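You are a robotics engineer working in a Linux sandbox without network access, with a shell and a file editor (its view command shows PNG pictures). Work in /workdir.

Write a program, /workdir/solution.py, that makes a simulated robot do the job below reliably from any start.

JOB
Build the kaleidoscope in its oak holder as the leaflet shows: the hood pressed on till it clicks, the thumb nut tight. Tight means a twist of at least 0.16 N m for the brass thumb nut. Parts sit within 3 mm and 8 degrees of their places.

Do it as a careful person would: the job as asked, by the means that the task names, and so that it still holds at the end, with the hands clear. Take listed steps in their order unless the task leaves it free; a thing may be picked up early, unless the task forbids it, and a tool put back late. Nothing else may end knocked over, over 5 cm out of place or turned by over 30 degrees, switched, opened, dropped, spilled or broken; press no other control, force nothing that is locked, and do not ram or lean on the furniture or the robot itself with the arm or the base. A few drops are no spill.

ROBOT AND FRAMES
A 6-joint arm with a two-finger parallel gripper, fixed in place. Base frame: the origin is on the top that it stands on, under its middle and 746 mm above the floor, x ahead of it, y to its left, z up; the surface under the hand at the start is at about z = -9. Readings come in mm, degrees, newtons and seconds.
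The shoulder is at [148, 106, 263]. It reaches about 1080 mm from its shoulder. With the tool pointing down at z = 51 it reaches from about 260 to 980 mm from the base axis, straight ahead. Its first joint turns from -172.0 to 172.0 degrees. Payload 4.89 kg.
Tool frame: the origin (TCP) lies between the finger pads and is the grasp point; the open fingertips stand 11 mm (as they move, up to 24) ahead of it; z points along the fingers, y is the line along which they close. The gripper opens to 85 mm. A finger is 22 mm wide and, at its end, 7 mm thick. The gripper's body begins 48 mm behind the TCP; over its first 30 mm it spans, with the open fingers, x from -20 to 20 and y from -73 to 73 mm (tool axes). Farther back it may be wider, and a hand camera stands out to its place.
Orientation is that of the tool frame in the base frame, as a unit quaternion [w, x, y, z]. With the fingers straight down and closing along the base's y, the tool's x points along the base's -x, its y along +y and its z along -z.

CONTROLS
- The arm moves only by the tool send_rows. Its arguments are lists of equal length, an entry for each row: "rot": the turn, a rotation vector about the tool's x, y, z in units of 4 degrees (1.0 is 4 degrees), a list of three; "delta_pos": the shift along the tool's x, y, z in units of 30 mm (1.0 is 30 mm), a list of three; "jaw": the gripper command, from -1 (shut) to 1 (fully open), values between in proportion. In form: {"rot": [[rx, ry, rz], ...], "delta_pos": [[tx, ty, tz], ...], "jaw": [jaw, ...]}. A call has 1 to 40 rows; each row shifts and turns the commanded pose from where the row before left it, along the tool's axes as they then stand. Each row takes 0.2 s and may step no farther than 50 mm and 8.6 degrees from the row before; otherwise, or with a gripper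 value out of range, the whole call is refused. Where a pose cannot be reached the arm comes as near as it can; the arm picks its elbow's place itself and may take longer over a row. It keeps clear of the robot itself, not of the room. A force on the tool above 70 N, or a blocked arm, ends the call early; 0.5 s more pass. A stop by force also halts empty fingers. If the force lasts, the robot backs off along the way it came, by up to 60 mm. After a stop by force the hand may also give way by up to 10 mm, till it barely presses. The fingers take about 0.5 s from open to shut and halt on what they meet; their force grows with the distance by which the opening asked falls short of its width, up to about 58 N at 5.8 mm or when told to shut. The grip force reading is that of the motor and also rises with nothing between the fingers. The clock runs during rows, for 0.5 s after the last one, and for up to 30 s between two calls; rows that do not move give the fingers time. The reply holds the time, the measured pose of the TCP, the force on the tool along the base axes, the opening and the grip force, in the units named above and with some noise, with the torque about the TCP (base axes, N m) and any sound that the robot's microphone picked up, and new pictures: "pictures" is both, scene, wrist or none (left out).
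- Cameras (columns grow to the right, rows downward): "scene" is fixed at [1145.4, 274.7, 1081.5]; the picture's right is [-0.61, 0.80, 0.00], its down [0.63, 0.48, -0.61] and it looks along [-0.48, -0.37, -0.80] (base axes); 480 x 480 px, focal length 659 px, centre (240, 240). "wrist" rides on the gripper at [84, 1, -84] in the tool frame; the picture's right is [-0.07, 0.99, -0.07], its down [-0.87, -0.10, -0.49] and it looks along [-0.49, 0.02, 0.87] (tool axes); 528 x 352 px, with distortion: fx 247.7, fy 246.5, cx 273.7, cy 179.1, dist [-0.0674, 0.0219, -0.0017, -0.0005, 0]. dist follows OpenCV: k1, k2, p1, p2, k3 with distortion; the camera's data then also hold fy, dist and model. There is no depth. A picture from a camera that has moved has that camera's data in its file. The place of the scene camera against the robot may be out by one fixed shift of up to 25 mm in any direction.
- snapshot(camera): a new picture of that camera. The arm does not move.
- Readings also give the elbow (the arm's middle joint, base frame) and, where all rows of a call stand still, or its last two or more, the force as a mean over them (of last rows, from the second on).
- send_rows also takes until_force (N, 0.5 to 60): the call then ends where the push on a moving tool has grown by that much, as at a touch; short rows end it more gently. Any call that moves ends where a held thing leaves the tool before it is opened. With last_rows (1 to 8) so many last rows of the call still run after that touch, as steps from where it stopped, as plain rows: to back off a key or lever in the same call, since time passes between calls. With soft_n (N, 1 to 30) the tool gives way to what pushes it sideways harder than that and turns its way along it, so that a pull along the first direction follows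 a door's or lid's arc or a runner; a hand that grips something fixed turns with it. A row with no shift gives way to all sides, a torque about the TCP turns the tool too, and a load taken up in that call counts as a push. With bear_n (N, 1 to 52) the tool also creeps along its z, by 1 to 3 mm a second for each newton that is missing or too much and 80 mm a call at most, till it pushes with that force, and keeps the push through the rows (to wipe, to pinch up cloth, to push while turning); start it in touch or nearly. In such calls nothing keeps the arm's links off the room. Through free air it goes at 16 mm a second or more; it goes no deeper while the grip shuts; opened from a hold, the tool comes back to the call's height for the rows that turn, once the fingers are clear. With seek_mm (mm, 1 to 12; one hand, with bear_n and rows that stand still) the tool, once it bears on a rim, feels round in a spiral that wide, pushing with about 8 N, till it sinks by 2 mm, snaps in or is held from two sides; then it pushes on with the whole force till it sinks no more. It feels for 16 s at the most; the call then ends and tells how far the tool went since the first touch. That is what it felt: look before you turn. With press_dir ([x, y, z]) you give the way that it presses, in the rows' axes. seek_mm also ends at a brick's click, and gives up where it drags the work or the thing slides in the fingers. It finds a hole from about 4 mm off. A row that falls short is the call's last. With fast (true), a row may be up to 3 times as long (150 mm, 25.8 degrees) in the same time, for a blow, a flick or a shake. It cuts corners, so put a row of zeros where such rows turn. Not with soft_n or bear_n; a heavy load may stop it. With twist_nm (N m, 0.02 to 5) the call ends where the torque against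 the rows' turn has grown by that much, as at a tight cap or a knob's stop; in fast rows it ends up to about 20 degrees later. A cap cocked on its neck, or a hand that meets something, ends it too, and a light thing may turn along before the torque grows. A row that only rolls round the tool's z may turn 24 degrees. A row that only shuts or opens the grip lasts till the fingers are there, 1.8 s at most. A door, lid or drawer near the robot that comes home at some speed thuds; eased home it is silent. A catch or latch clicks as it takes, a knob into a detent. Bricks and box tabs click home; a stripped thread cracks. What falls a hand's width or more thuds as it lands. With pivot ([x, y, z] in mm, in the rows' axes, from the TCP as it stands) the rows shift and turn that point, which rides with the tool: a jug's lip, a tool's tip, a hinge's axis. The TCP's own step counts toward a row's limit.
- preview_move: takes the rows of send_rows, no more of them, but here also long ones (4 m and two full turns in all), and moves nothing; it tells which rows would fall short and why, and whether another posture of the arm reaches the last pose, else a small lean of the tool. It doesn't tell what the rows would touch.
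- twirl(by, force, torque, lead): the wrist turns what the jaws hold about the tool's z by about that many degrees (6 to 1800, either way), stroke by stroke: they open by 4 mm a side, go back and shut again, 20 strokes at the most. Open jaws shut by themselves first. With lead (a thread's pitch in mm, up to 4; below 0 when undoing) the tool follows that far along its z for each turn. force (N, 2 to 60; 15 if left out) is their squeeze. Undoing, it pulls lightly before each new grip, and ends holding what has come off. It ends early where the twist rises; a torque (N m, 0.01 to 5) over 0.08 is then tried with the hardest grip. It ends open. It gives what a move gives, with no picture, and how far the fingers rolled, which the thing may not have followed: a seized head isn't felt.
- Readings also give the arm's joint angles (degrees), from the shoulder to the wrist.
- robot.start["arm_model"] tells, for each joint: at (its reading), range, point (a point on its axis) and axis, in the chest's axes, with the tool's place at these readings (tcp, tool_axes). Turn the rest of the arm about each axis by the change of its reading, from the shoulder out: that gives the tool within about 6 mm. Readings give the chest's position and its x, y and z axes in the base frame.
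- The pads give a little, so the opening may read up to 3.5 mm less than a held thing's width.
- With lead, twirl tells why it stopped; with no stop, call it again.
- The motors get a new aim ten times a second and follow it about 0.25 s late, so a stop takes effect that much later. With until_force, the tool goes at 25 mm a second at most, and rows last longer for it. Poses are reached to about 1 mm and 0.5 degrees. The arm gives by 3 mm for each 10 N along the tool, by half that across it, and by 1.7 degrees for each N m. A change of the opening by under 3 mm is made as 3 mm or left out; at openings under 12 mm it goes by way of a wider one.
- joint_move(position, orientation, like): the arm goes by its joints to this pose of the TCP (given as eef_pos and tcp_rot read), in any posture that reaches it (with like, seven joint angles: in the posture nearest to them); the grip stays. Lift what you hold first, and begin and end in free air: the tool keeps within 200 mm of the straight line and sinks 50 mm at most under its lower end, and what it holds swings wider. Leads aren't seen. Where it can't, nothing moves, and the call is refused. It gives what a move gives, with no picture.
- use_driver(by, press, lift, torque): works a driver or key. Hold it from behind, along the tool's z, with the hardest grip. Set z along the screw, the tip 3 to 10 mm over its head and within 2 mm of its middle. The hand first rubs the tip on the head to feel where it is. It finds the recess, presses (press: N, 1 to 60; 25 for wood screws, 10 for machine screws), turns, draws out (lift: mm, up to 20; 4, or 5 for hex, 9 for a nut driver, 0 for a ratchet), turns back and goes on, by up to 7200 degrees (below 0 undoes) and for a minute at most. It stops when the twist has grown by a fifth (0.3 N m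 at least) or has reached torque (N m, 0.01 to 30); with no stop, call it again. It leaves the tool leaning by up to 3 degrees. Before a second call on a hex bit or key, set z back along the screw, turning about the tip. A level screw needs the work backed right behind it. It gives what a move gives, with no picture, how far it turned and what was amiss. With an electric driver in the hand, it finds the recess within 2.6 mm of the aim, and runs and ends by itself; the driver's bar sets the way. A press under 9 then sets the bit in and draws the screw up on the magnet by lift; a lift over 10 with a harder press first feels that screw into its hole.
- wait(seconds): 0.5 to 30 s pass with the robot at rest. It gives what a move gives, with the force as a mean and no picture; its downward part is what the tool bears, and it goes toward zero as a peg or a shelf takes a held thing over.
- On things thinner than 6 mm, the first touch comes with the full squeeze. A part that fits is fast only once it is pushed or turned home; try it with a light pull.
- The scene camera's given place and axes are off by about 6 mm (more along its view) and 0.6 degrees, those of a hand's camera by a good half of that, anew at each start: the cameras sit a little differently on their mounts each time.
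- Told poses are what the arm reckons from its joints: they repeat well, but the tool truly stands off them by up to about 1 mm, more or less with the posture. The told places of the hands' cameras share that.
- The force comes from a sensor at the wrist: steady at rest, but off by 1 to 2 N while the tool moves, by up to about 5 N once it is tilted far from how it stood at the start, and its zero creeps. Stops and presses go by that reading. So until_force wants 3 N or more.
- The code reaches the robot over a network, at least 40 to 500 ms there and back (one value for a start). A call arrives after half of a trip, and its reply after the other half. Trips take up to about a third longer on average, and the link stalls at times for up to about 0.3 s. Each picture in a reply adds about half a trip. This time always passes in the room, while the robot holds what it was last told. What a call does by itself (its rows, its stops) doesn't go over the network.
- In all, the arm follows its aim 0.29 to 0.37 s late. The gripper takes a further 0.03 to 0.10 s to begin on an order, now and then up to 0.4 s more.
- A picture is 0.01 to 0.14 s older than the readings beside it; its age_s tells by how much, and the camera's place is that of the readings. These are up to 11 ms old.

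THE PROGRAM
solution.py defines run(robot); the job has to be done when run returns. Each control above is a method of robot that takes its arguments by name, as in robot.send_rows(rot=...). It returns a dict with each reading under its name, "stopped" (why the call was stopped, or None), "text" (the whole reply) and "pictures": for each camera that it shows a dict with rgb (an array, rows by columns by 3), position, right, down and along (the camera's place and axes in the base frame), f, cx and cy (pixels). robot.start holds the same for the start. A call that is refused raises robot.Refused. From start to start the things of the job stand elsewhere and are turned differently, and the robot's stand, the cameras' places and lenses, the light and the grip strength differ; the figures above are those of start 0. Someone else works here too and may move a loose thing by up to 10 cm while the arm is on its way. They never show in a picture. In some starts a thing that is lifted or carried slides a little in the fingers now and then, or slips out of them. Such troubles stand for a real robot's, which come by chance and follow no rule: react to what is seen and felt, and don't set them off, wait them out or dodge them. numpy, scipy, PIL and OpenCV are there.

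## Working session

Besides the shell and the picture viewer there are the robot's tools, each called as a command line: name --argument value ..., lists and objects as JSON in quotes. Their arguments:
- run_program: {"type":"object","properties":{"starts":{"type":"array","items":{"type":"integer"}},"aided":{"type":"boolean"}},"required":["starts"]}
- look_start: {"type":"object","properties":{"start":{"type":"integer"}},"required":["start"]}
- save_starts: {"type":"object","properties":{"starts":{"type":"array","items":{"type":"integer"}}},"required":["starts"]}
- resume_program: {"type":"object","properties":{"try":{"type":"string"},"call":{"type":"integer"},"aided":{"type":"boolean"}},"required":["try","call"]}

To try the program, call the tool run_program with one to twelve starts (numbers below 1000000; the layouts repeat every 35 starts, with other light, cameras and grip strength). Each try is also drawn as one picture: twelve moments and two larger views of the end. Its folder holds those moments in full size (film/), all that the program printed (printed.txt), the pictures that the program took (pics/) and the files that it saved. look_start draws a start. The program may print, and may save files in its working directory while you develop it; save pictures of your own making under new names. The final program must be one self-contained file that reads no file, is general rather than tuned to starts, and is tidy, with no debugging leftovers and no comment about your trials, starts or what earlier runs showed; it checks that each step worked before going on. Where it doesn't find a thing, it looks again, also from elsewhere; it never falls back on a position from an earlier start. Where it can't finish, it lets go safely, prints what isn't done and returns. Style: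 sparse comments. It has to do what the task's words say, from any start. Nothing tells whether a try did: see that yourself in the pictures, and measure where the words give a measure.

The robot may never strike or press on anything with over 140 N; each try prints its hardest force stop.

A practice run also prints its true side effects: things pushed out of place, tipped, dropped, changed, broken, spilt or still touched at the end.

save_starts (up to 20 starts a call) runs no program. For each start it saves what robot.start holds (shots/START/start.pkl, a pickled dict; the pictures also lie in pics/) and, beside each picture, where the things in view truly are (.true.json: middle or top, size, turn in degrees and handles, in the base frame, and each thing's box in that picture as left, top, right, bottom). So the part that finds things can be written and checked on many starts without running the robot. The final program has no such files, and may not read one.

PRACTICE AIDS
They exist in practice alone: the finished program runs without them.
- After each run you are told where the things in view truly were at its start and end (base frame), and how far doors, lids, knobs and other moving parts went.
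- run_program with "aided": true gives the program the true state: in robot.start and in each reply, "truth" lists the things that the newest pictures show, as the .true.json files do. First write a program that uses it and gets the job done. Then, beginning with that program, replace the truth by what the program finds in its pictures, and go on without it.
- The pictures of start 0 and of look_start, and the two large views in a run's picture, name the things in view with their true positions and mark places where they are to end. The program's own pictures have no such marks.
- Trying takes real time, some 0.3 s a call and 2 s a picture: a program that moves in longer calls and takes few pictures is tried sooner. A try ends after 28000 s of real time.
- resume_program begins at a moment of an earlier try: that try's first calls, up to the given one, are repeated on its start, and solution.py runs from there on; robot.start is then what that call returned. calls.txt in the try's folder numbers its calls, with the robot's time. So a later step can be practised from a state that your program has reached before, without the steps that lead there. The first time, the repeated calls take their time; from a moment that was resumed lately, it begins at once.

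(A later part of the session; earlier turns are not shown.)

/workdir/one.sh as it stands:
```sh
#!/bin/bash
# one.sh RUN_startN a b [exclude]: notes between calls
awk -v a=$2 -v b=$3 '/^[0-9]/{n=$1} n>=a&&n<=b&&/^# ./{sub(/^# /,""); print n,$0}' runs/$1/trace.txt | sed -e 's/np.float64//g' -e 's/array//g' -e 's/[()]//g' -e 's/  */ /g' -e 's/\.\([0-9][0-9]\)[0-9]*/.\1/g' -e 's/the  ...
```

run_program --starts '[245,246,247,248,249,250,251,252,253,254,255,256]'

```text
start 245: the program ran to its end; ended at 1007 s after 516 calls; force stops 0; side effects: none; picture: runs/046_start245/film.png
truly, at the start (base frame, mm): mirror prism middle [631.0, -427.0, 60.0], turned -113.0 degrees; long brass sleeve middle [578.0, -185.0, 7.0], turned 113.0 degrees; blue glass wheel middle [351.0, -199.0, -1.0], turned -76.0 degrees; black spacer middle [707.0, -430.0, -4.0], turned -122.0 degrees; red glass wheel middle [417.0, -434.0, -1.0], turned 66.0 degrees; brass end hood middle [779.0, -156.0, 2.0], turned 125.0 degrees; brass thumb nut middle [623.0, -180.0, -2.0], turned -103.0 degrees; kaleidoscope barrel middle [506.0, -302.0, 103.0], turned 176.0 degrees; purple glass petal middle [205.0, -304.0, 2.0], turned -157.0 degrees; pink glass lozenge middle [205.0, -416.0, 1.0], turned 138.0 degrees; kaleidoscope leaflet middle [481.0, -615.0, 123.0], turned 177.0 degrees
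truly, at the end (base frame, mm): blue glass wheel middle [504.0, -333.0, 158.0], turned -112.0 degrees; red glass wheel middle [504.0, -333.0, 184.0], turned 30.0 degrees; brass end hood middle [512.0, -305.0, 137.0], turned 57.0 degrees; brass thumb nut middle [504.0, -333.0, 200.0], turned 1.0 degrees; kaleidoscope barrel middle [506.0, -303.0, 103.0], turned 176.0 degrees; kaleidoscope leaflet middle [481.0, -615.0, 123.0], turned 177.0 degrees; water cup middle [747.0, -313.0, 49.0], turned -117.0 degrees; pink glass lozenge middle [205.0, -416.0, 1.0], turned 138.0 degrees; purple glass petal middle [205.0, -304.0, 2.0], turned -157.0 degrees
With the thumb nut: stopped in row 6: the held thing left the tool; the commanded pose is now the measured one.
The kaleidoscope is built.

start 246: the program did not end by itself; ended at 1006 s after 518 calls; force stops 0; side effects: none; picture: runs/046_start246/film.png
truly, at the start (base frame, mm): mirror prism middle [764.0, -259.0, 75.0], turned 77.0 degrees; long brass sleeve middle [759.0, -308.0, 17.0], turned 55.0 degrees; blue glass wheel middle [583.0, -165.0, 9.0], turned -77.0 degrees; black spacer middle [764.0, -380.0, 5.0], turned 31.0 degrees; red glass wheel middle [522.0, -379.0, 9.0], turned 10.0 degrees; brass end hood middle [771.0, -136.0, 11.0], turned 92.0 degrees; brass thumb nut middle [909.0, -384.0, 8.0], turned 50.0 degrees; kaleidoscope barrel middle [644.0, -324.0, 120.0], turned 174.0 degrees; copper patina bottle middle [366.0, -262.0, 74.0], turned 147.0 degrees; grinder coolant bottle middle [936.0, -128.0, 74.0], turned 67.0 degrees
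truly, at the end (base frame, mm): blue glass wheel middle [641.0, -353.0, 180.0], turned -143.0 degrees; red glass wheel middle [641.0, -354.0, 207.0], turned -26.0 degrees; brass end hood middle [650.0, -328.0, 157.0], turned 54.0 degrees; brass thumb nut middle [758.0, -180.0, 8.0], turned -14.0 degrees; grinder coolant bottle middle [936.0, -128.0, 74.0], turned 67.0 degrees; kaleidoscope barrel middle [643.0, -325.0, 120.0], turned 174.0 degrees; water cup middle [1102.0, -379.0, 57.0], turned -70.0 degrees
With the spacer: the spacer is not there.

start 247: the program ran to its end; ended at 1188 s after 555 calls; force stops 0; side effects: none; picture: runs/046_start247/film.png
truly, at the start (base frame, mm): mirror prism middle [832.0, -239.0, 63.0], turned 58.0 degrees; long brass sleeve middle [601.0, -318.0, 8.0], turned -104.0 degrees; blue glass wheel middle [452.0, -161.0, 1.0], turned -113.0 degrees; black spacer middle [776.0, -288.0, -3.0], turned 49.0 degrees; red glass wheel middle [491.0, -347.0, 1.0], turned 115.0 degrees; brass end hood middle [598.0, -90.0, 3.0], turned -7.0 degrees; brass thumb nut middle [771.0, -387.0, 0.0], turned 144.0 degrees; pink glass lozenge middle [276.0, -403.0, 2.0], turned 139.0 degrees; yellow glass petal middle [180.0, -397.0, 2.0], turned -175.0 degrees; purple glass petal middle [255.0, -314.0, 2.0], turned -125.0 degrees; pink glass lozenge middle [169.0, -288.0, 2.0], turned 138.0 degrees; orange glass petal middle [276.0, -215.0, 2.0], turned -128.0 degrees; rose window leaflet middle [4.0, -571.0, 132.0], turned -178.0 degrees; kaleidoscope leaflet middle [593.0, -529.0, 132.0], turned -178.0 degrees; teal glass lozenge middle [173.0, -146.0, 2.0], turned -150.0 degrees; kaleidoscope barrel middle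 [584.0, -252.0, 107.0], turned -178.0 degrees
truly, at the end (base frame, mm): blue glass wheel middle [585.0, -288.0, 163.0], turned -156.0 degrees; red glass wheel middle [585.0, -289.0, 189.0], turned 85.0 degrees; brass end hood middle [577.0, -259.0, 142.0], turned -58.0 degrees; brass thumb nut middle [585.0, -289.0, 205.0], turned 7.0 degrees; kaleidoscope barrel middle [584.0, -255.0, 107.0], turned -178.0 degrees; kaleidoscope leaflet middle [593.0, -529.0, 132.0], turned -178.0 degrees; copper patina bottle middle [732.0, -167.0, 67.0], turned -163.0 degrees; pink glass lozenge middle [276.0, -403.0, 2.0], turned 139.0 degrees
With the mirror prism: stopped in row 3: the held thing left the tool; the commanded pose is now the measured one.
The kaleidoscope is built.

start 248: the program ran to its end; ended at 1463 s after 619 calls; force stops 0; side effects: none; picture: runs/046_start248/film.png
truly, at the start (base frame, mm): mirror prism middle [659.0, -89.0, 64.0], turned -127.0 degrees; long brass sleeve middle [931.0, -227.0, 12.0], turned 13.0 degrees; blue glass wheel middle [474.0, -233.0, 4.0], turned 11.0 degrees; black spacer middle [543.0, -287.0, 1.0], turned -69.0 degrees; red glass wheel middle [470.0, -83.0, 4.0], turned -75.0 degrees; brass end hood middle [801.0, -122.0, 7.0], turned 36.0 degrees; brass thumb nut middle [708.0, -271.0, 3.0], turned 19.0 degrees; rose window leaflet middle [144.0, -546.0, 133.0], turned -174.0 degrees; yellow glass petal middle [279.0, -368.0, 6.0], turned -135.0 degrees; pink glass lozenge middle [390.0, -356.0, 6.0], turned 147.0 degrees; pink glass lozenge middle [299.0, -249.0, 6.0], turned -143.0 degrees; water cup middle [415.0, -550.0, 50.0], turned 101.0 degrees; purple glass petal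 middle [392.0, -193.0, 6.0], turned -172.0 degrees; rose frame middle [114.0, -270.0, 7.0], turned -174.0 degrees
truly, at the end (base frame, mm): blue glass wheel middle [657.0, -220.0, 157.0], turned -27.0 degrees; red glass wheel middle [657.0, -221.0, 182.0], turned -112.0 degrees; brass end hood middle [648.0, -194.0, 138.0], turned -54.0 degrees; brass thumb nut middle [658.0, -222.0, 198.0], turned -64.0 degrees; kaleidoscope barrel middle [654.0, -191.0, 105.0], turned -174.0 degrees; kaleidoscope leaflet middle [708.0, -464.0, 133.0], turned -167.0 degrees; pink glass lozenge middle [390.0, -356.0, 6.0], turned 147.0 degrees; purple glass petal middle [392.0, -193.0, 6.0], turned -172.0 degrees
With the red wheel: the red wheel is not there.
The kaleidoscope is built.

start 249: the program ran to its end; ended at 1126 s after 574 calls; force stops 0; side effects: none; picture: runs/046_start249/film.png
truly, at the start (base frame, mm): mirror prism middle [620.0, -93.0, 66.0], turned -157.0 degrees; long brass sleeve middle [517.0, -119.0, 8.0], turned 180.0 degrees; blue glass wheel middle [477.0, -373.0, -1.0], turned 21.0 degrees; black spacer middle [728.0, -184.0, -5.0], turned -38.0 degrees; red glass wheel middle [367.0, -107.0, -1.0], turned 117.0 degrees; brass end hood middle [827.0, -371.0, 2.0], turned 66.0 degrees; brass thumb nut middle [731.0, -294.0, -2.0], turned 106.0 degrees; grinder coolant bottle middle [364.0, -293.0, 65.0], turned 51.0 degrees; pink glass lozenge middle [224.0, -379.0, 1.0], turned 159.0 degrees; purple glass petal middle [219.0, -304.0, 1.0], turned 153.0 degrees; yellow glass petal middle [149.0, -407.0, 1.0], turned -172.0 degrees; orange glass petal middle [241.0, -235.0, 1.0], turned -125.0 degrees; pink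 glass lozenge middle [142.0, -296.0, 1.0], turned 146.0 degrees; teal glass lozenge middle [119.0, -190.0, 1.0], turned -139.0 degrees; kaleidoscope barrel middle [582.0, -244.0, 113.0], turned -174.0 degrees
truly, at the end (base frame, mm): blue glass wheel middle [585.0, -272.0, 174.0], turned 14.0 degrees; red glass wheel middle [585.0, -273.0, 202.0], turned 77.0 degrees; brass end hood middle [589.0, -245.0, 150.0], turned 66.0 degrees; brass thumb nut middle [585.0, -272.0, 219.0], turned -123.0 degrees; kaleidoscope barrel middle [582.0, -244.0, 113.0], turned -174.0 degrees; grinder coolant bottle middle [364.0, -293.0, 65.0], turned 51.0 degrees; kaleidoscope leaflet middle [646.0, -585.0, 135.0], turned -174.0 degrees
The kaleidoscope is built.

start 250: the program ran to its end; ended at 1299 s after 582 calls; force stops 0; side effects: none; picture: runs/046_start250/film.png
truly, at the start (base frame, mm): mirror prism middle [478.0, -436.0, 63.0], turned 109.0 degrees; long brass sleeve middle [666.0, -329.0, 9.0], turned -146.0 degrees; blue glass wheel middle [375.0, -233.0, 1.0], turned 115.0 degrees; black spacer middle [483.0, -400.0, -2.0], turned 81.0 degrees; red glass wheel middle [330.0, -370.0, 1.0], turned 78.0 degrees; brass end hood middle [634.0, -243.0, 4.0], turned 30.0 degrees; brass thumb nut middle [708.0, -433.0, 0.0], turned 118.0 degrees; kaleidoscope leaflet middle [499.0, -613.0, 141.0], turned 177.0 degrees; pink glass lozenge middle [226.0, -409.0, 3.0], turned -170.0 degrees; yellow glass petal middle [114.0, -401.0, 4.0], turned -167.0 degrees; rose window leaflet middle [-61.0, -576.0, 141.0], turned 180.0 degrees
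truly, at the end (base frame, mm): blue glass wheel middle [533.0, -338.0, 162.0], turned 82.0 degrees; red glass wheel middle [533.0, -339.0, 188.0], turned 64.0 degrees; brass end hood middle [541.0, -310.0, 141.0], turned 56.0 degrees; brass thumb nut middle [533.0, -339.0, 204.0], turned 95.0 degrees; kaleidoscope barrel middle [535.0, -306.0, 107.0], turned 176.0 degrees; kaleidoscope leaflet middle [499.0, -613.0, 141.0], turned 177.0 degrees; purple glass petal middle [265.0, -264.0, 4.0], turned 144.0 degrees; pink glass lozenge middle [226.0, -409.0, 3.0], turned -170.0 degrees; grinder coolant bottle middle [828.0, -299.0, 66.0], turned 5.0 degrees
The kaleidoscope is built.

start 251: the program ran to its end; ended at 1809 s after 796 calls; force stops 0; side effects: none; picture: runs/046_start251/film.png
truly, at the start (base frame, mm): mirror prism middle [826.0, 10.0, 77.0], turned 64.0 degrees; long brass sleeve middle [688.0, 347.0, 17.0], turned 70.0 degrees; blue glass wheel middle [596.0, -104.0, 9.0], turned 95.0 degrees; black spacer middle [623.0, 127.0, 5.0], turned -5.0 degrees; red glass wheel middle [498.0, 55.0, 9.0], turned 95.0 degrees; brass end hood middle [862.0, 213.0, 12.0], turned 78.0 degrees; brass thumb nut middle [936.0, 274.0, 8.0], turned 47.0 degrees; kaleidoscope barrel middle [730.0, 146.0, 124.0], turned -142.0 degrees; orange glass petal middle [405.0, 30.0, 10.0], turned -166.0 degrees; purple glass petal middle [465.0, -74.0, 10.0], turned -142.0 degrees; teal glass lozenge middle [366.0, -49.0, 10.0], turned -127.0 degrees; pink glass lozenge middle [441.0, -131.0, 10.0], turned -113.0 degrees; pink glass lozenge middle [518.0, -144.0, 10.0], turned -155.0 degrees; yellow glass petal middle [525.0, -218.0,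 10.0], turned -115.0 degrees
truly, at the end (base frame, mm): blue glass wheel middle [748.0, 123.0, 185.0], turned 62.0 degrees; red glass wheel middle [748.0, 123.0, 213.0], turned 60.0 degrees; brass end hood middle [736.0, 150.0, 161.0], turned 98.0 degrees; brass thumb nut middle [748.0, 124.0, 231.0], turned -55.0 degrees; kaleidoscope barrel middle [730.0, 147.0, 124.0], turned -142.0 degrees; kaleidoscope leaflet middle [923.0, -100.0, 153.0], turned -140.0 degrees
While letting go of the hood: stopped in row 8: the held thing left the tool; the commanded pose is now the measured one.
With the hood: it is not clear how the hood lies.
With the hood: it is not clear how the hood lies.
With the hood: it is not clear how the hood lies.
The kaleidoscope is built.

start 252: the program ran to its end; ended at 1316 s after 592 calls; force stops 0; side effects: none; picture: runs/046_start252/film.png
truly, at the start (base frame, mm): mirror prism middle [921.0, -281.0, 61.0], turned -134.0 degrees; long brass sleeve middle [925.0, -107.0, 9.0], turned -119.0 degrees; blue glass wheel middle [552.0, -83.0, 2.0], turned 23.0 degrees; black spacer middle [769.0, -285.0, -1.0], turned -10.0 degrees; red glass wheel middle [524.0, -389.0, 2.0], turned 42.0 degrees; brass end hood middle [714.0, -101.0, 5.0], turned 15.0 degrees; brass thumb nut middle [957.0, -202.0, 1.0], turned -34.0 degrees; kaleidoscope barrel middle [661.0, -236.0, 102.0], turned -175.0 degrees; orange glass petal middle [331.0, -157.0, 5.0], turned -145.0 degrees; purple glass petal middle [340.0, -299.0, 5.0], turned 153.0 degrees
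truly, at the end (base frame, mm): blue glass wheel middle [664.0, -265.0, 155.0], turned -75.0 degrees; red glass wheel middle [665.0, -265.0, 180.0], turned 19.0 degrees; brass end hood middle [655.0, -239.0, 135.0], turned -54.0 degrees; brass thumb nut middle [664.0, -265.0, 196.0], turned 63.0 degrees; kaleidoscope barrel middle [661.0, -237.0, 102.0], turned -174.0 degrees; kaleidoscope leaflet middle [555.0, -569.0, 139.0], turned -175.0 degrees; pink glass lozenge middle [356.0, -407.0, 5.0], turned -147.0 degrees; purple glass petal middle [340.0, -299.0, 5.0], turned 153.0 degrees
With the blue wheel: stopped in row 3: the held thing left the tool; the commanded pose is now the measured one.
With the thumb nut: the thumb nut is not there.
The kaleidoscope is built.

start 253: the program ran to its end; ended at 1225 s after 546 calls; force stops 0; side effects: none; picture: runs/046_start253/film.png
truly, at the start (base frame, mm): mirror prism middle [771.0, -436.0, 70.0], turned 178.0 degrees; long brass sleeve middle [648.0, -192.0, 15.0], turned -60.0 degrees; blue glass wheel middle [493.0, -98.0, 7.0], turned -106.0 degrees; black spacer middle [878.0, -274.0, 4.0], turned 141.0 degrees; red glass wheel middle [412.0, -401.0, 7.0], turned -166.0 degrees; brass end hood middle [695.0, -442.0, 10.0], turned -90.0 degrees; brass thumb nut middle [717.0, -269.0, 6.0], turned -174.0 degrees
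truly, at the end (base frame, mm): blue glass wheel middle [640.0, -335.0, 171.0], turned -165.0 degrees; red glass wheel middle [640.0, -335.0, 197.0], turned 162.0 degrees; brass end hood middle [642.0, -296.0, 149.0], turned 178.0 degrees; brass thumb nut middle [640.0, -335.0, 214.0], turned -77.0 degrees; kaleidoscope barrel middle [641.0, -306.0, 114.0], turned 178.0 degrees; kaleidoscope leaflet middle [643.0, -609.0, 144.0], turned 179.0 degrees; pink glass lozenge middle [322.0, -464.0, 9.0], turned -148.0 degrees
The kaleidoscope is built.

start 254: the program ran to its end; ended at 1023 s after 493 calls; force stops 0; side effects: none; picture: runs/046_start254/film.png
truly, at the start (base frame, mm): mirror prism middle [628.0, -241.0, 55.0], turned -62.0 degrees; long brass sleeve middle [566.0, -205.0, 9.0], turned -55.0 degrees; blue glass wheel middle [508.0, -147.0, 2.0], turned 47.0 degrees; black spacer middle [772.0, -437.0, -1.0], turned 59.0 degrees; red glass wheel middle [519.0, -409.0, 2.0], turned -93.0 degrees; brass end hood middle [841.0, -170.0, 5.0], turned 158.0 degrees; brass thumb nut middle [818.0, -416.0, 1.0], turned -163.0 degrees; orange glass petal middle [409.0, -203.0, 4.0], turned -177.0 degrees; teal glass lozenge middle [304.0, -244.0, 5.0], turned 142.0 degrees; purple glass petal middle [416.0, -311.0, 4.0], turned -147.0 degrees; pink glass lozenge middle [298.0, -340.0, 5.0], turned 139.0 degrees; kaleidoscope barrel middle [683.0, -350.0, 92.0], turned 174.0 degrees; pink glass lozenge middle [422.0, -410.0, 5.0], turned 125.0 degrees
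truly, at the end (base frame, mm): blue glass wheel middle [680.0, -379.0, 139.0], turned -19.0 degrees; red glass wheel middle [679.0, -380.0, 162.0], turned -126.0 degrees; brass end hood middle [688.0, -356.0, 122.0], turned 54.0 degrees; brass thumb nut middle [679.0, -381.0, 176.0], turned 26.0 degrees; kaleidoscope barrel middle [682.0, -353.0, 92.0], turned 174.0 degrees; kaleidoscope leaflet middle [652.0, -635.0, 120.0], turned 174.0 degrees; pink glass lozenge middle [422.0, -410.0, 5.0], turned 125.0 degrees; purple glass petal middle [416.0, -311.0, 4.0], turned -147.0 degrees
The kaleidoscope is built.

start 255: the program ran to its end; ended at 1183 s after 512 calls; force stops 0; side effects: none; picture: runs/046_start255/film.png
truly, at the start (base frame, mm): mirror prism middle [801.0, -421.0, 58.0], turned 78.0 degrees; long brass sleeve middle [746.0, -261.0, 12.0], turned 172.0 degrees; blue glass wheel middle [534.0, -129.0, 5.0], turned -93.0 degrees; black spacer middle [650.0, -178.0, 2.0], turned -138.0 degrees; red glass wheel middle [417.0, -267.0, 5.0], turned 20.0 degrees; brass end hood middle [761.0, -159.0, 7.0], turned -112.0 degrees; brass thumb nut middle [797.0, -334.0, 4.0], turned -159.0 degrees; kaleidoscope leaflet middle [526.0, -522.0, 120.0], turned 172.0 degrees; kaleidoscope barrel middle [577.0, -278.0, 94.0], turned 177.0 degrees; pink glass lozenge middle [296.0, -391.0, 8.0], turned 142.0 degrees; purple glass petal middle [274.0, -301.0, 8.0], turned -176.0 degrees; yellow glass petal middle [228.0, -385.0, 8.0], turned -148.0 degrees; orange glass petal middle [336.0, -207.0, 8.0], turned -168.0 degrees; pink glass lozenge middle [201.0, -306.0, 8.0], turned 174.0 degrees; water cup middle [342.0, -73.0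, 50.0], turned 25.0 degrees
truly, at the end (base frame, mm): blue glass wheel middle [575.0, -303.0, 141.0], turned -158.0 degrees; red glass wheel middle [575.0, -303.0, 163.0], turned -12.0 degrees; brass end hood middle [577.0, -269.0, 123.0], turned 177.0 degrees; brass thumb nut middle [575.0, -303.0, 177.0], turned 163.0 degrees; kaleidoscope barrel middle [576.0, -278.0, 94.0], turned 177.0 degrees; kaleidoscope leaflet middle [526.0, -522.0, 120.0], turned 172.0 degrees; pink glass lozenge middle [296.0, -391.0, 8.0], turned 142.0 degrees; orange glass petal middle [336.0, -207.0, 8.0], turned -168.0 degrees; purple glass petal middle [274.0, -301.0, 8.0], turned -176.0 degrees
With the sleeve: the sleeve is not there.
The kaleidoscope is built.

start 256: the program ran to its end; ended at 1414 s after 666 calls; force stops 0; side effects: none; picture: runs/046_start256/film.png
truly, at the start (base frame, mm): mirror prism middle [445.0, -268.0, 59.0], turned -167.0 degrees; long brass sleeve middle [751.0, -302.0, 7.0], turned -157.0 degrees; blue glass wheel middle [446.0, -180.0, 0.0], turned 168.0 degrees; black spacer middle [596.0, -389.0, -4.0], turned -168.0 degrees; red glass wheel middle [359.0, -361.0, 0.0], turned -143.0 degrees; brass end hood middle [791.0, -101.0, 2.0], turned -144.0 degrees; brass thumb nut middle [557.0, -206.0, -1.0], turned -168.0 degrees; kaleidoscope barrel middle [584.0, -280.0, 101.0], turned 178.0 degrees; copper patina bottle middle [651.0, -69.0, 57.0], turned -87.0 degrees; grinder coolant bottle middle [710.0, -193.0, 57.0], turned -137.0 degrees
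truly, at the end (base frame, mm): blue glass wheel middle [583.0, -310.0, 155.0], turned 119.0 degrees; red glass wheel middle [583.0, -311.0, 180.0], turned -175.0 degrees; brass end hood middle [584.0, -276.0, 135.0], turned 178.0 degrees; brass thumb nut middle [583.0, -312.0, 195.0], turned 180.0 degrees; kaleidoscope barrel middle [584.0, -283.0, 101.0], turned 178.0 degrees; kaleidoscope leaflet middle [541.0, -545.0, 110.0], turned 175.0 degrees; grinder coolant bottle middle [710.0, -193.0, 57.0], turned -137.0 degrees; copper patina bottle middle [651.0, -69.0, 57.0], turned -87.0 degrees; purple glass petal middle [295.0, -282.0, 0.0], turned 172.0 degrees; pink glass lozenge middle [269.0, -417.0, 1.0], turned 151.0 degrees
While letting go of the spacer: stopped in row 9: the held thing left the tool; the commanded pose is now the measured one.
While letting go of the thumb nut: stopped in row 9: the held thing left the tool; the commanded pose is now the measured one.
With the thumb nut: stopped in row 4: the held thing left the tool; the commanded pose is now the measured one.
The kaleidoscope is built.
```

```bash
cd /workdir; ls runs/046_start246; cat runs/046_start246/printed.txt | tail -5; tail -8 runs/046_start246/calls.txt | cut -c1-400; tail -15 runs/046_start246/trace.txt | cut -c1-260
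```

```text
calls.txt
film
film.png
pics
printed.txt
solution.py
trace.txt
With the spacer: the spacer is not there.
511 993.5 s snapshot
512 995.6 s send_rows
513 995.8 s snapshot
514 998.6 s send_rows
515 998.8 s snapshot
516 1001.2 s send_rows
517 1001.4 s snapshot
518 1006.2 s send_rows
506 send_r 12  988.0 [843.7, -212.6, 340.2] F [-0.4, 0.3, 0.4] T [-0.06, -0.05, -0.01] o 85.1 0.0  
507 snapsh 0 {'camera': 'wrist'} None None F None T None o None None  {'taken': ''}
508 send_r 7  990.4 [694.9, -225.3, 341.0] F [0.8, 0.5, 0.0] T [-0.09, 0.11, 0.02] o 85.1 0.0  
509 snapsh 0 {'camera': 'wrist'} None None F None T None o None None  {'taken': ''}
510 send_r 10  993.4 [766.7, -258.4, 338.6] F [0.6, 0.7, -0.2] T [-0.1, 0.09, 0.02] o 85.1 0.0  
511 snapsh 0 {'camera': 'wrist'} None None F None T None o None None  {'taken': ''}
512 send_r 6  995.6 [822.9, -127.0, 340.7] F [0.5, 0.7, -0.4] T [-0.09, 0.05, 0.02] o 85.1 0.1  
513 snapsh 0 {'camera': 'wrist'} None None F None T None o None None  {'taken': ''}
514 send_r 10  998.6 [745.8, -91.8, 339.5] F [1.0, 1.3, -1.6] T [-0.19, 0.16, 0.03] o 85.1 0.0  
515 snapsh 0 {'camera': 'wrist'} None None F None T None o None None  {'taken': ''}
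516 send_r 7  1001.2 [832.1, -213.5, 340.4] F [0.7, 1.5, -1.7] T [-0.23, 0.15, 0.03] o 85.1 0.1  
517 snapsh 0 {'camera': 'wrist'} None None F None T None o None None  {'taken': ''}
# doubt thumb nut [ 758. -180.    9.] 0.91 False 0.0
# spot thumb nut (array([ 758.11, -179.99,    8.67]), np.float64(0.91), array([0., 0., 1.]))
# pose 1.0 (array([ 758., -180.,   28.]), -30, 0, None, np.float64(0.0))
```

View /workdir/runs/046_start246/film.png

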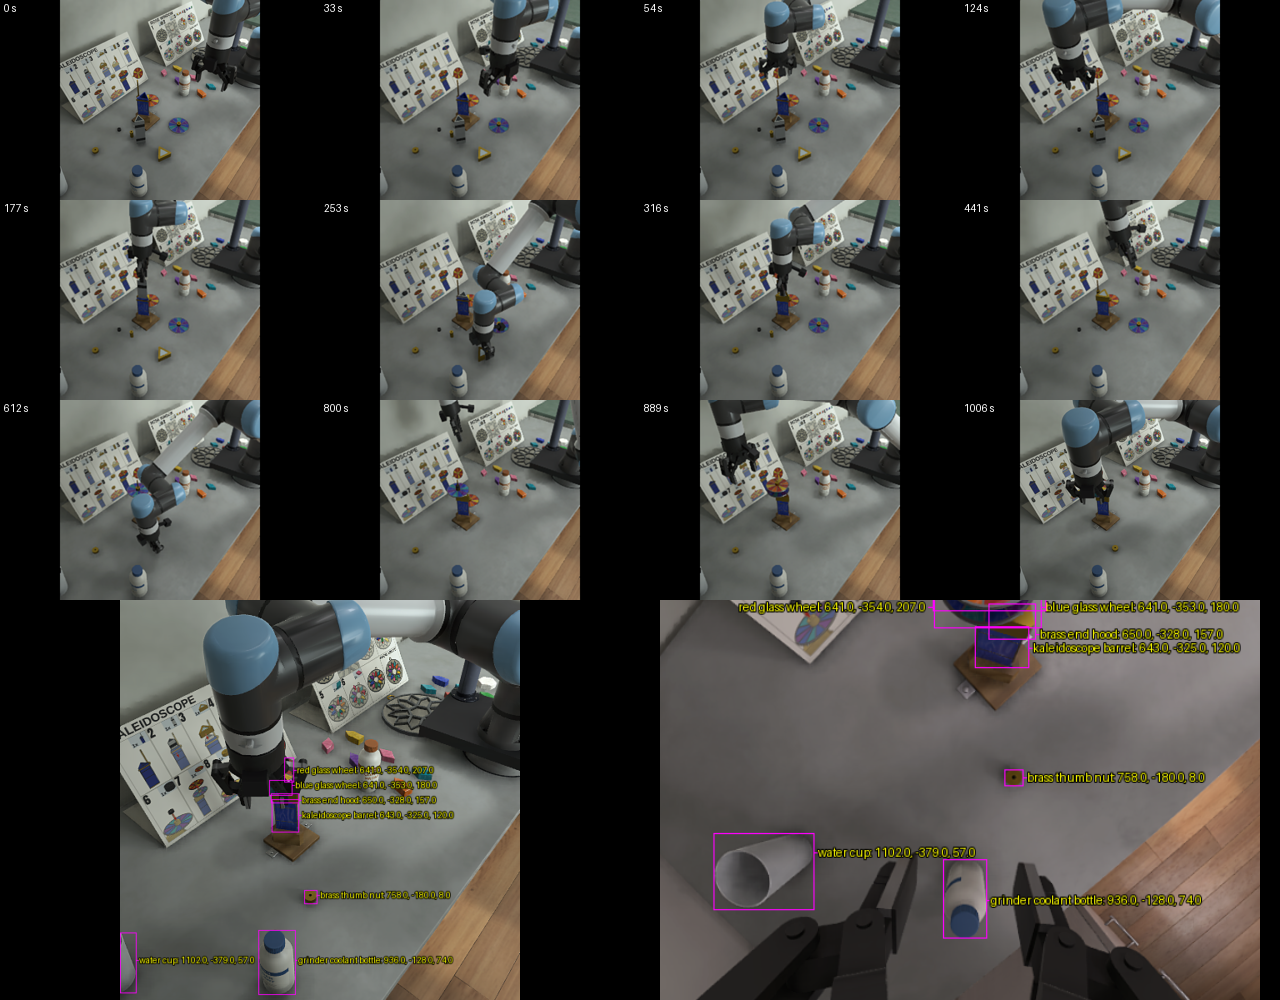

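```bash
cd /workdir && ./one.sh 046_start246 440 520 'doubt|route|weight' | cut -c1-220 | tail -50; ls runs/046_start246/pics | wc -l; for s in 245 251 256; do ls runs/046_start$s/pics | wc -l; done; free -m; df -h /workdir /tmp; du -sh runs
```

```text
441 lean [-0.08 0.03] 73 [-0.22 0.19] 0.86
444 in hand [-0.13 -0.18 0.1 ] 0.04 0.87
449 sunk red wheel -0.7 [-0.09 -0.91]
459 in place red wheel [-0.16 -1.59 -0.58] 0.74
459 ===== red wheel
459 ===== thumb nut
472 spot thumb nut [ 909.83, -384. , 8.13], 0.86, [0., 0., 1.]
472 pose 0.09 [ 908., -386., 30.], 45, 18, 7.10e-15, 0.68
479 close 2 [0.37 1.58 0.09] [0. 0. 1.] 0.48 0.94
479 pose 0.33 [ 908., -385., 30.], 45, 18, 7.10e-15, 0.68
486 last [0.15 0.11 0. ] 0.91 [ 0.34 0.86 -0.16]
488 in hand [ 1.82 -0.15 -1.59] 0.19 0.96
493 in hand [-0.25 0.06 0.04] 0.05 0.95
493 pose 2.02 [ 757., -179., 31.], -20, 18, None, -1.02
496 in hand [-0.21 0.15 -0.26] 0.11 0.94
501 set down -0.58
504 ===== thumb nut
517 spot thumb nut [ 758.11, -179.99, 8.67], 0.91, [0., 0., 1.]
517 pose 1.0 [ 758., -180., 28.], -30, 0, None, 0.0
328
310
480
406
               total        used        free      shared  buff/cache   available
Mem:            3983         333        3691          13         164        3649
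Swap:              0           0           0
Filesystem      Size  Used Avail Use% Mounted on
/dev/vda        252G   18G   64G  22% /
/dev/vda        252G   18G   64G  22% /
17G	runs
```

```bash
cd /workdir && cat devlog.py; ls -la --time-style=full-iso runs/046_start24[5-8]/trace.txt runs/046_start24[5-8]/film.png; ls -la --time-style=full-iso runs/046_start246/pics | tail -4
```

```text
class Logged:
    def __init__(s, robot):
        s._r=robot; s.start=robot.start; s.Refused=robot.Refused; s.log=[('start',{},robot.start)]; s.f=open('trace.txt','w'); s.n=0
    def __getattr__(s, name):
        def call(**kw):
            r=getattr(s._r,name)(**kw); s.log.append((name,kw,r)); s.n+=1
            o={k:v for k,v in kw.items() if k not in('rot','delta_pos','jaw')}
            x={k:v for k,v in r.items() if k not in ('stopped','text','pictures','truth','time_s','eef_pos','tcp_rot','ft_force','wrist_torque','opening','grasp_force','joint angles','elbow','chest position','chest axes') and not k.startswith(('joints allow','stop','mean f'))}
            print(s.n,name[:6],len(kw.get('jaw',[])),o or '',r.get('time_s'),r.get('eef_pos'),'F',r.get('ft_force'),'T',r.get('wrist_torque'),'o',r.get('opening'),r.get('grasp_force'),(r.get('stopped') or '')[:70],x or '',file=s.f,flush=True)
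            return r
        return call
    def note(s,*a):
        print('#',*a,file=s.f,flush=True)
_run=run
def run(robot):
    import pickle,builtins
    np.set_printoptions(precision=2,suppress=True,linewidth=170)
    L=Logged(robot); globals()['note']=L.note
    if robot.start.get('time_s',1)>0 or 'arm_model' not in robot.start:
        L.start={**robot.wait(seconds=0.5),'pictures':robot.snapshot(camera='wrist')['pictures'],'arm_model':{'at': [-56.64, -7.12, 0.0, 116.97, 109.83, 90.0, -56.65], 'range': [[-170.0, 170.0], [-95.0, 112.0], [0.0, 0.0], [2.0, 164.0], [-66.0, 273.0], [-170.0, 170.0], [-175.0, 175.0]], 'point': [[60.0, 0.0, 0.0], [175.3, 75.9, 0.0], [175.3, 75.9, 0.0], [36.9, 47.8, 421.8], [239.6, -260.1, 288.6], [345.7, -190.3, 288.6], [400.7, -273.8, 188.6]], 'axis': [[0.0, 0.0, 1.0], [0.8353, 0.5498, 0.0], [0.0, 0.0, 0.0], [0.8353, 0.5498, 0.0], [-0.8353, -0.5498, 0.0], [-0.5498, 0.8353, 0.0004], [-0.0001, 0.0003, -1.0]], 'slides': [False, False, False, False, False, False, False], 'tcp': [400.6, -273.7, 46.5], 'tool_axes': [[-1.0, -0.0001, 0.0001], [-0.0001, 1.0, 0.0003], [-0.0001, 0.0003, -1.0]]}}; L.log[0]=('start',{},L.start)
    try: _run(L)
    finally: pickle.dump(L.log,open('log.pkl','wb'))
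-rw-r--r-- 1 agent agent 1253191 1970-01-01 00:00:00.000000000 +0000 runs/046_start245/film.png
-rw-r--r-- 1 agent agent   59682 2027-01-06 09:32:54.360549484 +0000 runs/046_start245/trace.txt
-rw-r--r-- 1 agent agent 1176194 1970-01-01 00:00:00.000000000 +0000 runs/046_start246/film.png
-rw-r--r-- 1 agent agent   58983 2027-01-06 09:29:36.710221473 +0000 runs/046_start246/trace.txt
-rw-r--r-- 1 agent agent 1317805 1970-01-01 00:00:00.000000000 +0000 runs/046_start247/film.png
-rw-r--r-- 1 agent agent   64474 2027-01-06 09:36:11.367816545 +0000 runs/046_start247/trace.txt
-rw-r--r-- 1 agent agent 1289720 1970-01-01 00:00:00.000000000 +0000 runs/046_start248/film.png
-rw-r--r-- 1 agent agent   71754 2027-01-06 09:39:20.993235295 +0000 runs/046_start248/trace.txt
-rw-r--r-- 1 agent agent    275 1970-01-01 00:00:00.000000000 +0000 567_wrist.json
-rw-r--r-- 1 agent agent 237183 1970-01-01 00:00:00.000000000 +0000 567_wrist.png
-rw-r--r-- 1 agent agent    275 1970-01-01 00:00:00.000000000 +0000 569_wrist.json
-rw-r--r-- 1 agent agent 232902 1970-01-01 00:00:00.000000000 +0000 569_wrist.png
```

```bash
cd /workdir; grep -n "log.pkl" *.py *.sh | grep -v '^t[0-9]' | grep -v solution.py | cut -c1-200; cat replay.py | head -60; cat ev.sh; ./ev.sh 046 'TROUBLE|PECK|SLID|set down' | cut -c1-170
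```

```text
base_explore.py:36:        pickle.dump(s.log,open('log.pkl','wb'))
collect1.py:45:    pickle.dump((robot.start,log,T),open('log.pkl','wb'))
dev.py:6:def load4(s): return pickle.load(open(f'/workdir/runs/004_start{s}/log.pkl','rb'))
dev.py:50:    L=pickle.load(open(f'/workdir/runs/{run}/log.pkl','rb')); m=Mount(); V={}
dev.py:61:    L=pickle.load(open(f'/workdir/runs/{run}/log.pkl','rb'))
devlog.py:23:    finally: pickle.dump(L.log,open('log.pkl','wb'))
replay.py:5:    L=pickle.load(open(f'/workdir/runs/{run}/log.pkl','rb'))
import pickle,numpy as np,sys,types
np.set_printoptions(precision=2,suppress=True,linewidth=170)
class Stop(BaseException): pass
def replay(run,n,verbose=False,upgrade=False):
    L=pickle.load(open(f'/workdir/runs/{run}/log.pkl','rb'))
    m=types.ModuleType('sol'); sys.modules['sol']=m; G=m.__dict__
    exec(compile(open(f'/workdir/runs/{run}/solution.py').read(),f'/workdir/runs/{run}/solution.py','exec'),G)
    G['note']=print if verbose else lambda *a:0
    class R:
        start=L[0][2]; k=0
        class Refused(Exception): pass
        def __getattr__(s,name):
            def call(**kw):
                R.k+=1
                if R.k>n or R.k>=len(L): raise Stop
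                assert L[R.k][0]==name,(R.k,name)
                return L[R.k][2]
            return call
    keep=[]; init=G['Builder'].__init__
    def I(s,r): keep.append(s); init(s,r)
    G['Builder'].__init__=I; G['print']=lambda *a,**k:0
    try: G['_run'](R())
    except Stop: pass
    B=keep[0]; G['note']=print; del G['print']
    if upgrade:
        import glob
        for f in sorted(glob.glob('/workdir/src/*.py')):
            if any(u in f for u in upgrade): exec(compile(open(f).read(),f,'exec'),G)
        B.__class__=G['Builder']; B.room.__class__=G['Room']
    return B,G
def plot(B,out='/workdir/tmp/a.png',extra=(),half=420):
    import cv2
    im=np.full((2*half,2*half,3),255,np.uint8); c=B.barrel.place
    f=lambda p:(int(half-(p[1]-c[1])),int(half-(p[0]-c[0])))
    P=np.vstack(list(B.room.things.values())); P=P[np.argsort(P[:,2])]
    col=cv2.applyColorMap(np.uint8(np.clip(P[:,2]-B.room.table,0,255))[:,None],cv2.COLORMAP_JET)[:,0]
    for p,k in zip(P,col): cv2.circle(im,f(p),2,k.tolist(),-1)
    for p in extra: cv2.drawMarker(im,f(p),(0,0,0),0,10)
    cv2.imwrite(out,im)
def why(B,G,poses,hand):
    places,axes=map(np.array,zip(*[(p.place,p.axes) for p in poses])); ease,links=B.linkage.balls(places,axes)
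    hands=np.tile(hand,(len(places),1)); hands[:,:3]=(places[:,None]+hand[:,:3]@axes.transpose(0,2,1)).reshape(-1,3)
    balls=np.vstack([links,hands]); out=[]
    for k,P in B.room.things.items():
        if len(P):
            d,i=G['cKDTree'](P).query(balls[:,:3]); j=np.argmin(d-balls[:,3]); out.append((round((d-balls[:,3])[j]),getattr(k,'name',k),balls[j,3],P[i[j]].round()))
    return round(float(ease),1),min(out,key=lambda o:o[0])
#!/bin/bash
# ev.sh RUN [pattern]: notable events per start
for d in runs/$1_start*; do echo "--- $d"; awk -v pat="${2:-TROUBLE|FELL|SEEK|MISSING|SLID|twirl}" '/^# =====/{p=$3} /^#/ && $0~pat {sub(/^# /,""); sub(/stopped in row [0-9]+: /,""); sub(/; the commanded pose is now the measured one/,""); print n,p,substr($0,1,130)} /^[0-9]/{n=$1}' $d/trace.txt; done
--- runs/046_start245
132 hood SLID [-3.84 -0.37 -0.4 ]
203 sleeve SLID [ 0.54 -0.41 -1.17]
412 thumb TROUBLE the held thing left the tool [ 622.6 -180.3  199.6]
--- runs/046_start246
81 mirror SLID [-1.59 -0.15  8.71]
316 spacer set down 0.029389631514005643
339 spacer TROUBLE the spacer is not there [ 760.3 -181.1   57.5]
390 spacer SLID [-0.22 -0.09 -1.31]
501 thumb set down -0.5807464931275632
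--- runs/046_start247
77 mirror TROUBLE the held thing left the tool [ 824.6 -229.9  167.4]
164 hood SLID [-0.26  0.02  3.41]
237 sleeve set down 0.6893834718295064
--- runs/046_start248
140 hood set down 1.3380523034110023
306 sleeve set down 0.42632710541110086
450 red TROUBLE the red wheel is not there [470.3 -82.2  56.5]
--- runs/046_start249
317 spacer set down -0.19429874915013556
469 thumb set down 0.27543578951560654
--- runs/046_start250
262 sleeve set down -0.05017707854266362
434 red PECK
445 red PECK
456 red PECK
464 red SLID [ 0.05 -0.2   3.92]
--- runs/046_start251
134 hood TROUBLE in let_go the held thing left the tool [625.3 253.7 159.8]
182 hood TROUBLE it is not clear how the hood lies [630.  161.   94.2]
217 hood TROUBLE it is not clear how the hood lies [629.9 161.6  94.6]
252 hood TROUBLE it is not clear how the hood lies [629.5 161.7  94. ]
305 hood set down 0.6990255792888185
351 hood set down -0.4630721451959232
686 thumb SLID [-1.7   0.5   1.51]
691 thumb set down -2.1195893623398057
--- runs/046_start252
81 mirror SLID [ 0.28 -0.08  9.05]
251 blue TROUBLE the held thing left the tool [552.1 -82.6  50.1]
432 thumb TROUBLE the thumb nut is not there [ 958.2 -201.5   53.3]
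487 thumb set down -0.6320572712434682
--- runs/046_start253
261 sleeve set down 0.2458228555734614
320 blue PECK
--- runs/046_start254
201 sleeve SLID [ 0.73 -0.01  1.64]
206 sleeve PECK
266 blue PECK
--- runs/046_start255
183 sleeve TROUBLE the sleeve is not there [ 747.  -258.5   74.9]
--- runs/046_start256
255 sleeve TROUBLE in let_go the held thing left the tool [ 739.2 -318.9  106.8]
466 thumb TROUBLE in let_go the held thing left the tool [ 504.4 -126.9  250.6]
522 thumb set down 0.5511031494505492
562 thumb TROUBLE the held thing left the tool [ 499.7 -120.3   52.4]
```

```bash
cd /workdir; for s in 247 254 256; do echo $s; ./one.sh 046_start$s 0 700 'doubt|route|weight' | grep -E 'lean|=====|barrel' | cut -c1-140; done
```

```text
247
17 barrel [ 583.68, -250.55, 140.31], [1.04, 1.04, 1.02], 0.72
47 ===== mirror prism
79 ===== mirror prism
130 ===== mirror prism
130 ===== hood
179 ===== hood
198 ===== hood
198 ===== sleeve
240 ===== sleeve
275 lean [ 0.77 -0.5 ] 77 [0.01 0.14] 0.7
294 ===== sleeve
294 ===== blue wheel
329 lean [-0.13 -0.09] 76 [-0.9 0.16] 0.75
348 ===== blue wheel
348 ===== spacer
383 lean [ 0.01 -0.34] 83 [-0.16 -0.22] 0.8
402 ===== spacer
402 ===== red wheel
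434 lean [-0.07 0.15] 72 [ 0.43 -0.09] 0.83
453 ===== red wheel
453 ===== thumb nut
488 lean [-0.16 0.02] 90 [-0.62 0.2 ] 0.74
506 ===== thumb nut
522 ===== thumb nut
538 ===== thumb nut
554 ===== thumb nut
254
17 barrel [ 683.54, -347.73, 119.18], [0.87, 0.87, 0.83], 0.80
47 ===== mirror prism
97 ===== mirror prism
97 ===== hood
146 ===== hood
163 ===== hood
163 ===== sleeve
198 lean [ 0.58 -0.42] 90 [ 0. -0.01] 0.89
223 ===== sleeve
223 ===== blue wheel
258 lean [ 0.06 -0.46] 94 [0.12 0.48] 0.88
283 ===== blue wheel
283 ===== spacer
318 lean [-0.06 -0.06] 93 [-0.63 -0.02] 0.91
337 ===== spacer
337 ===== red wheel
372 lean [ 0.31 -0.29] 74 [-0.16 -0.12] 0.93
391 ===== red wheel
391 ===== thumb nut
426 lean [-0.32 0.13] 91 [0.01 0.74] 0.76
444 ===== thumb nut
460 ===== thumb nut
476 ===== thumb nut
492 ===== thumb nut
256
17 barrel [ 584.8 , -278.98, 132.03], [0.89, 0.89, 0.97], 0.78
47 ===== mirror prism
98 ===== mirror prism
98 ===== hood
147 ===== hood
165 ===== hood
165 ===== sleeve
200 lean [0.62 0.09] 81 [0.01 0.18] 0.82
219 ===== sleeve
270 ===== blue wheel
305 lean [ 0.04 -0.22] 72 [0.25 0.31] 0.85
324 ===== blue wheel
324 ===== spacer
359 lean [0.17 0.23] 92 [-0.55 -0.18] 0.76
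378 ===== spacer
378 ===== red wheel
413 lean [0.22 0. ] 73 [-0.19 0.24] 0.83
431 ===== red wheel
431 ===== thumb nut
468 ===== thumb nut
525 ===== thumb nut
564 ===== thumb nut
599 lean [0.27 0.12] 88 [-0.64 -0.01] 0.86
617 ===== thumb nut
633 ===== thumb nut
649 ===== thumb nut
665 ===== thumb nut
```

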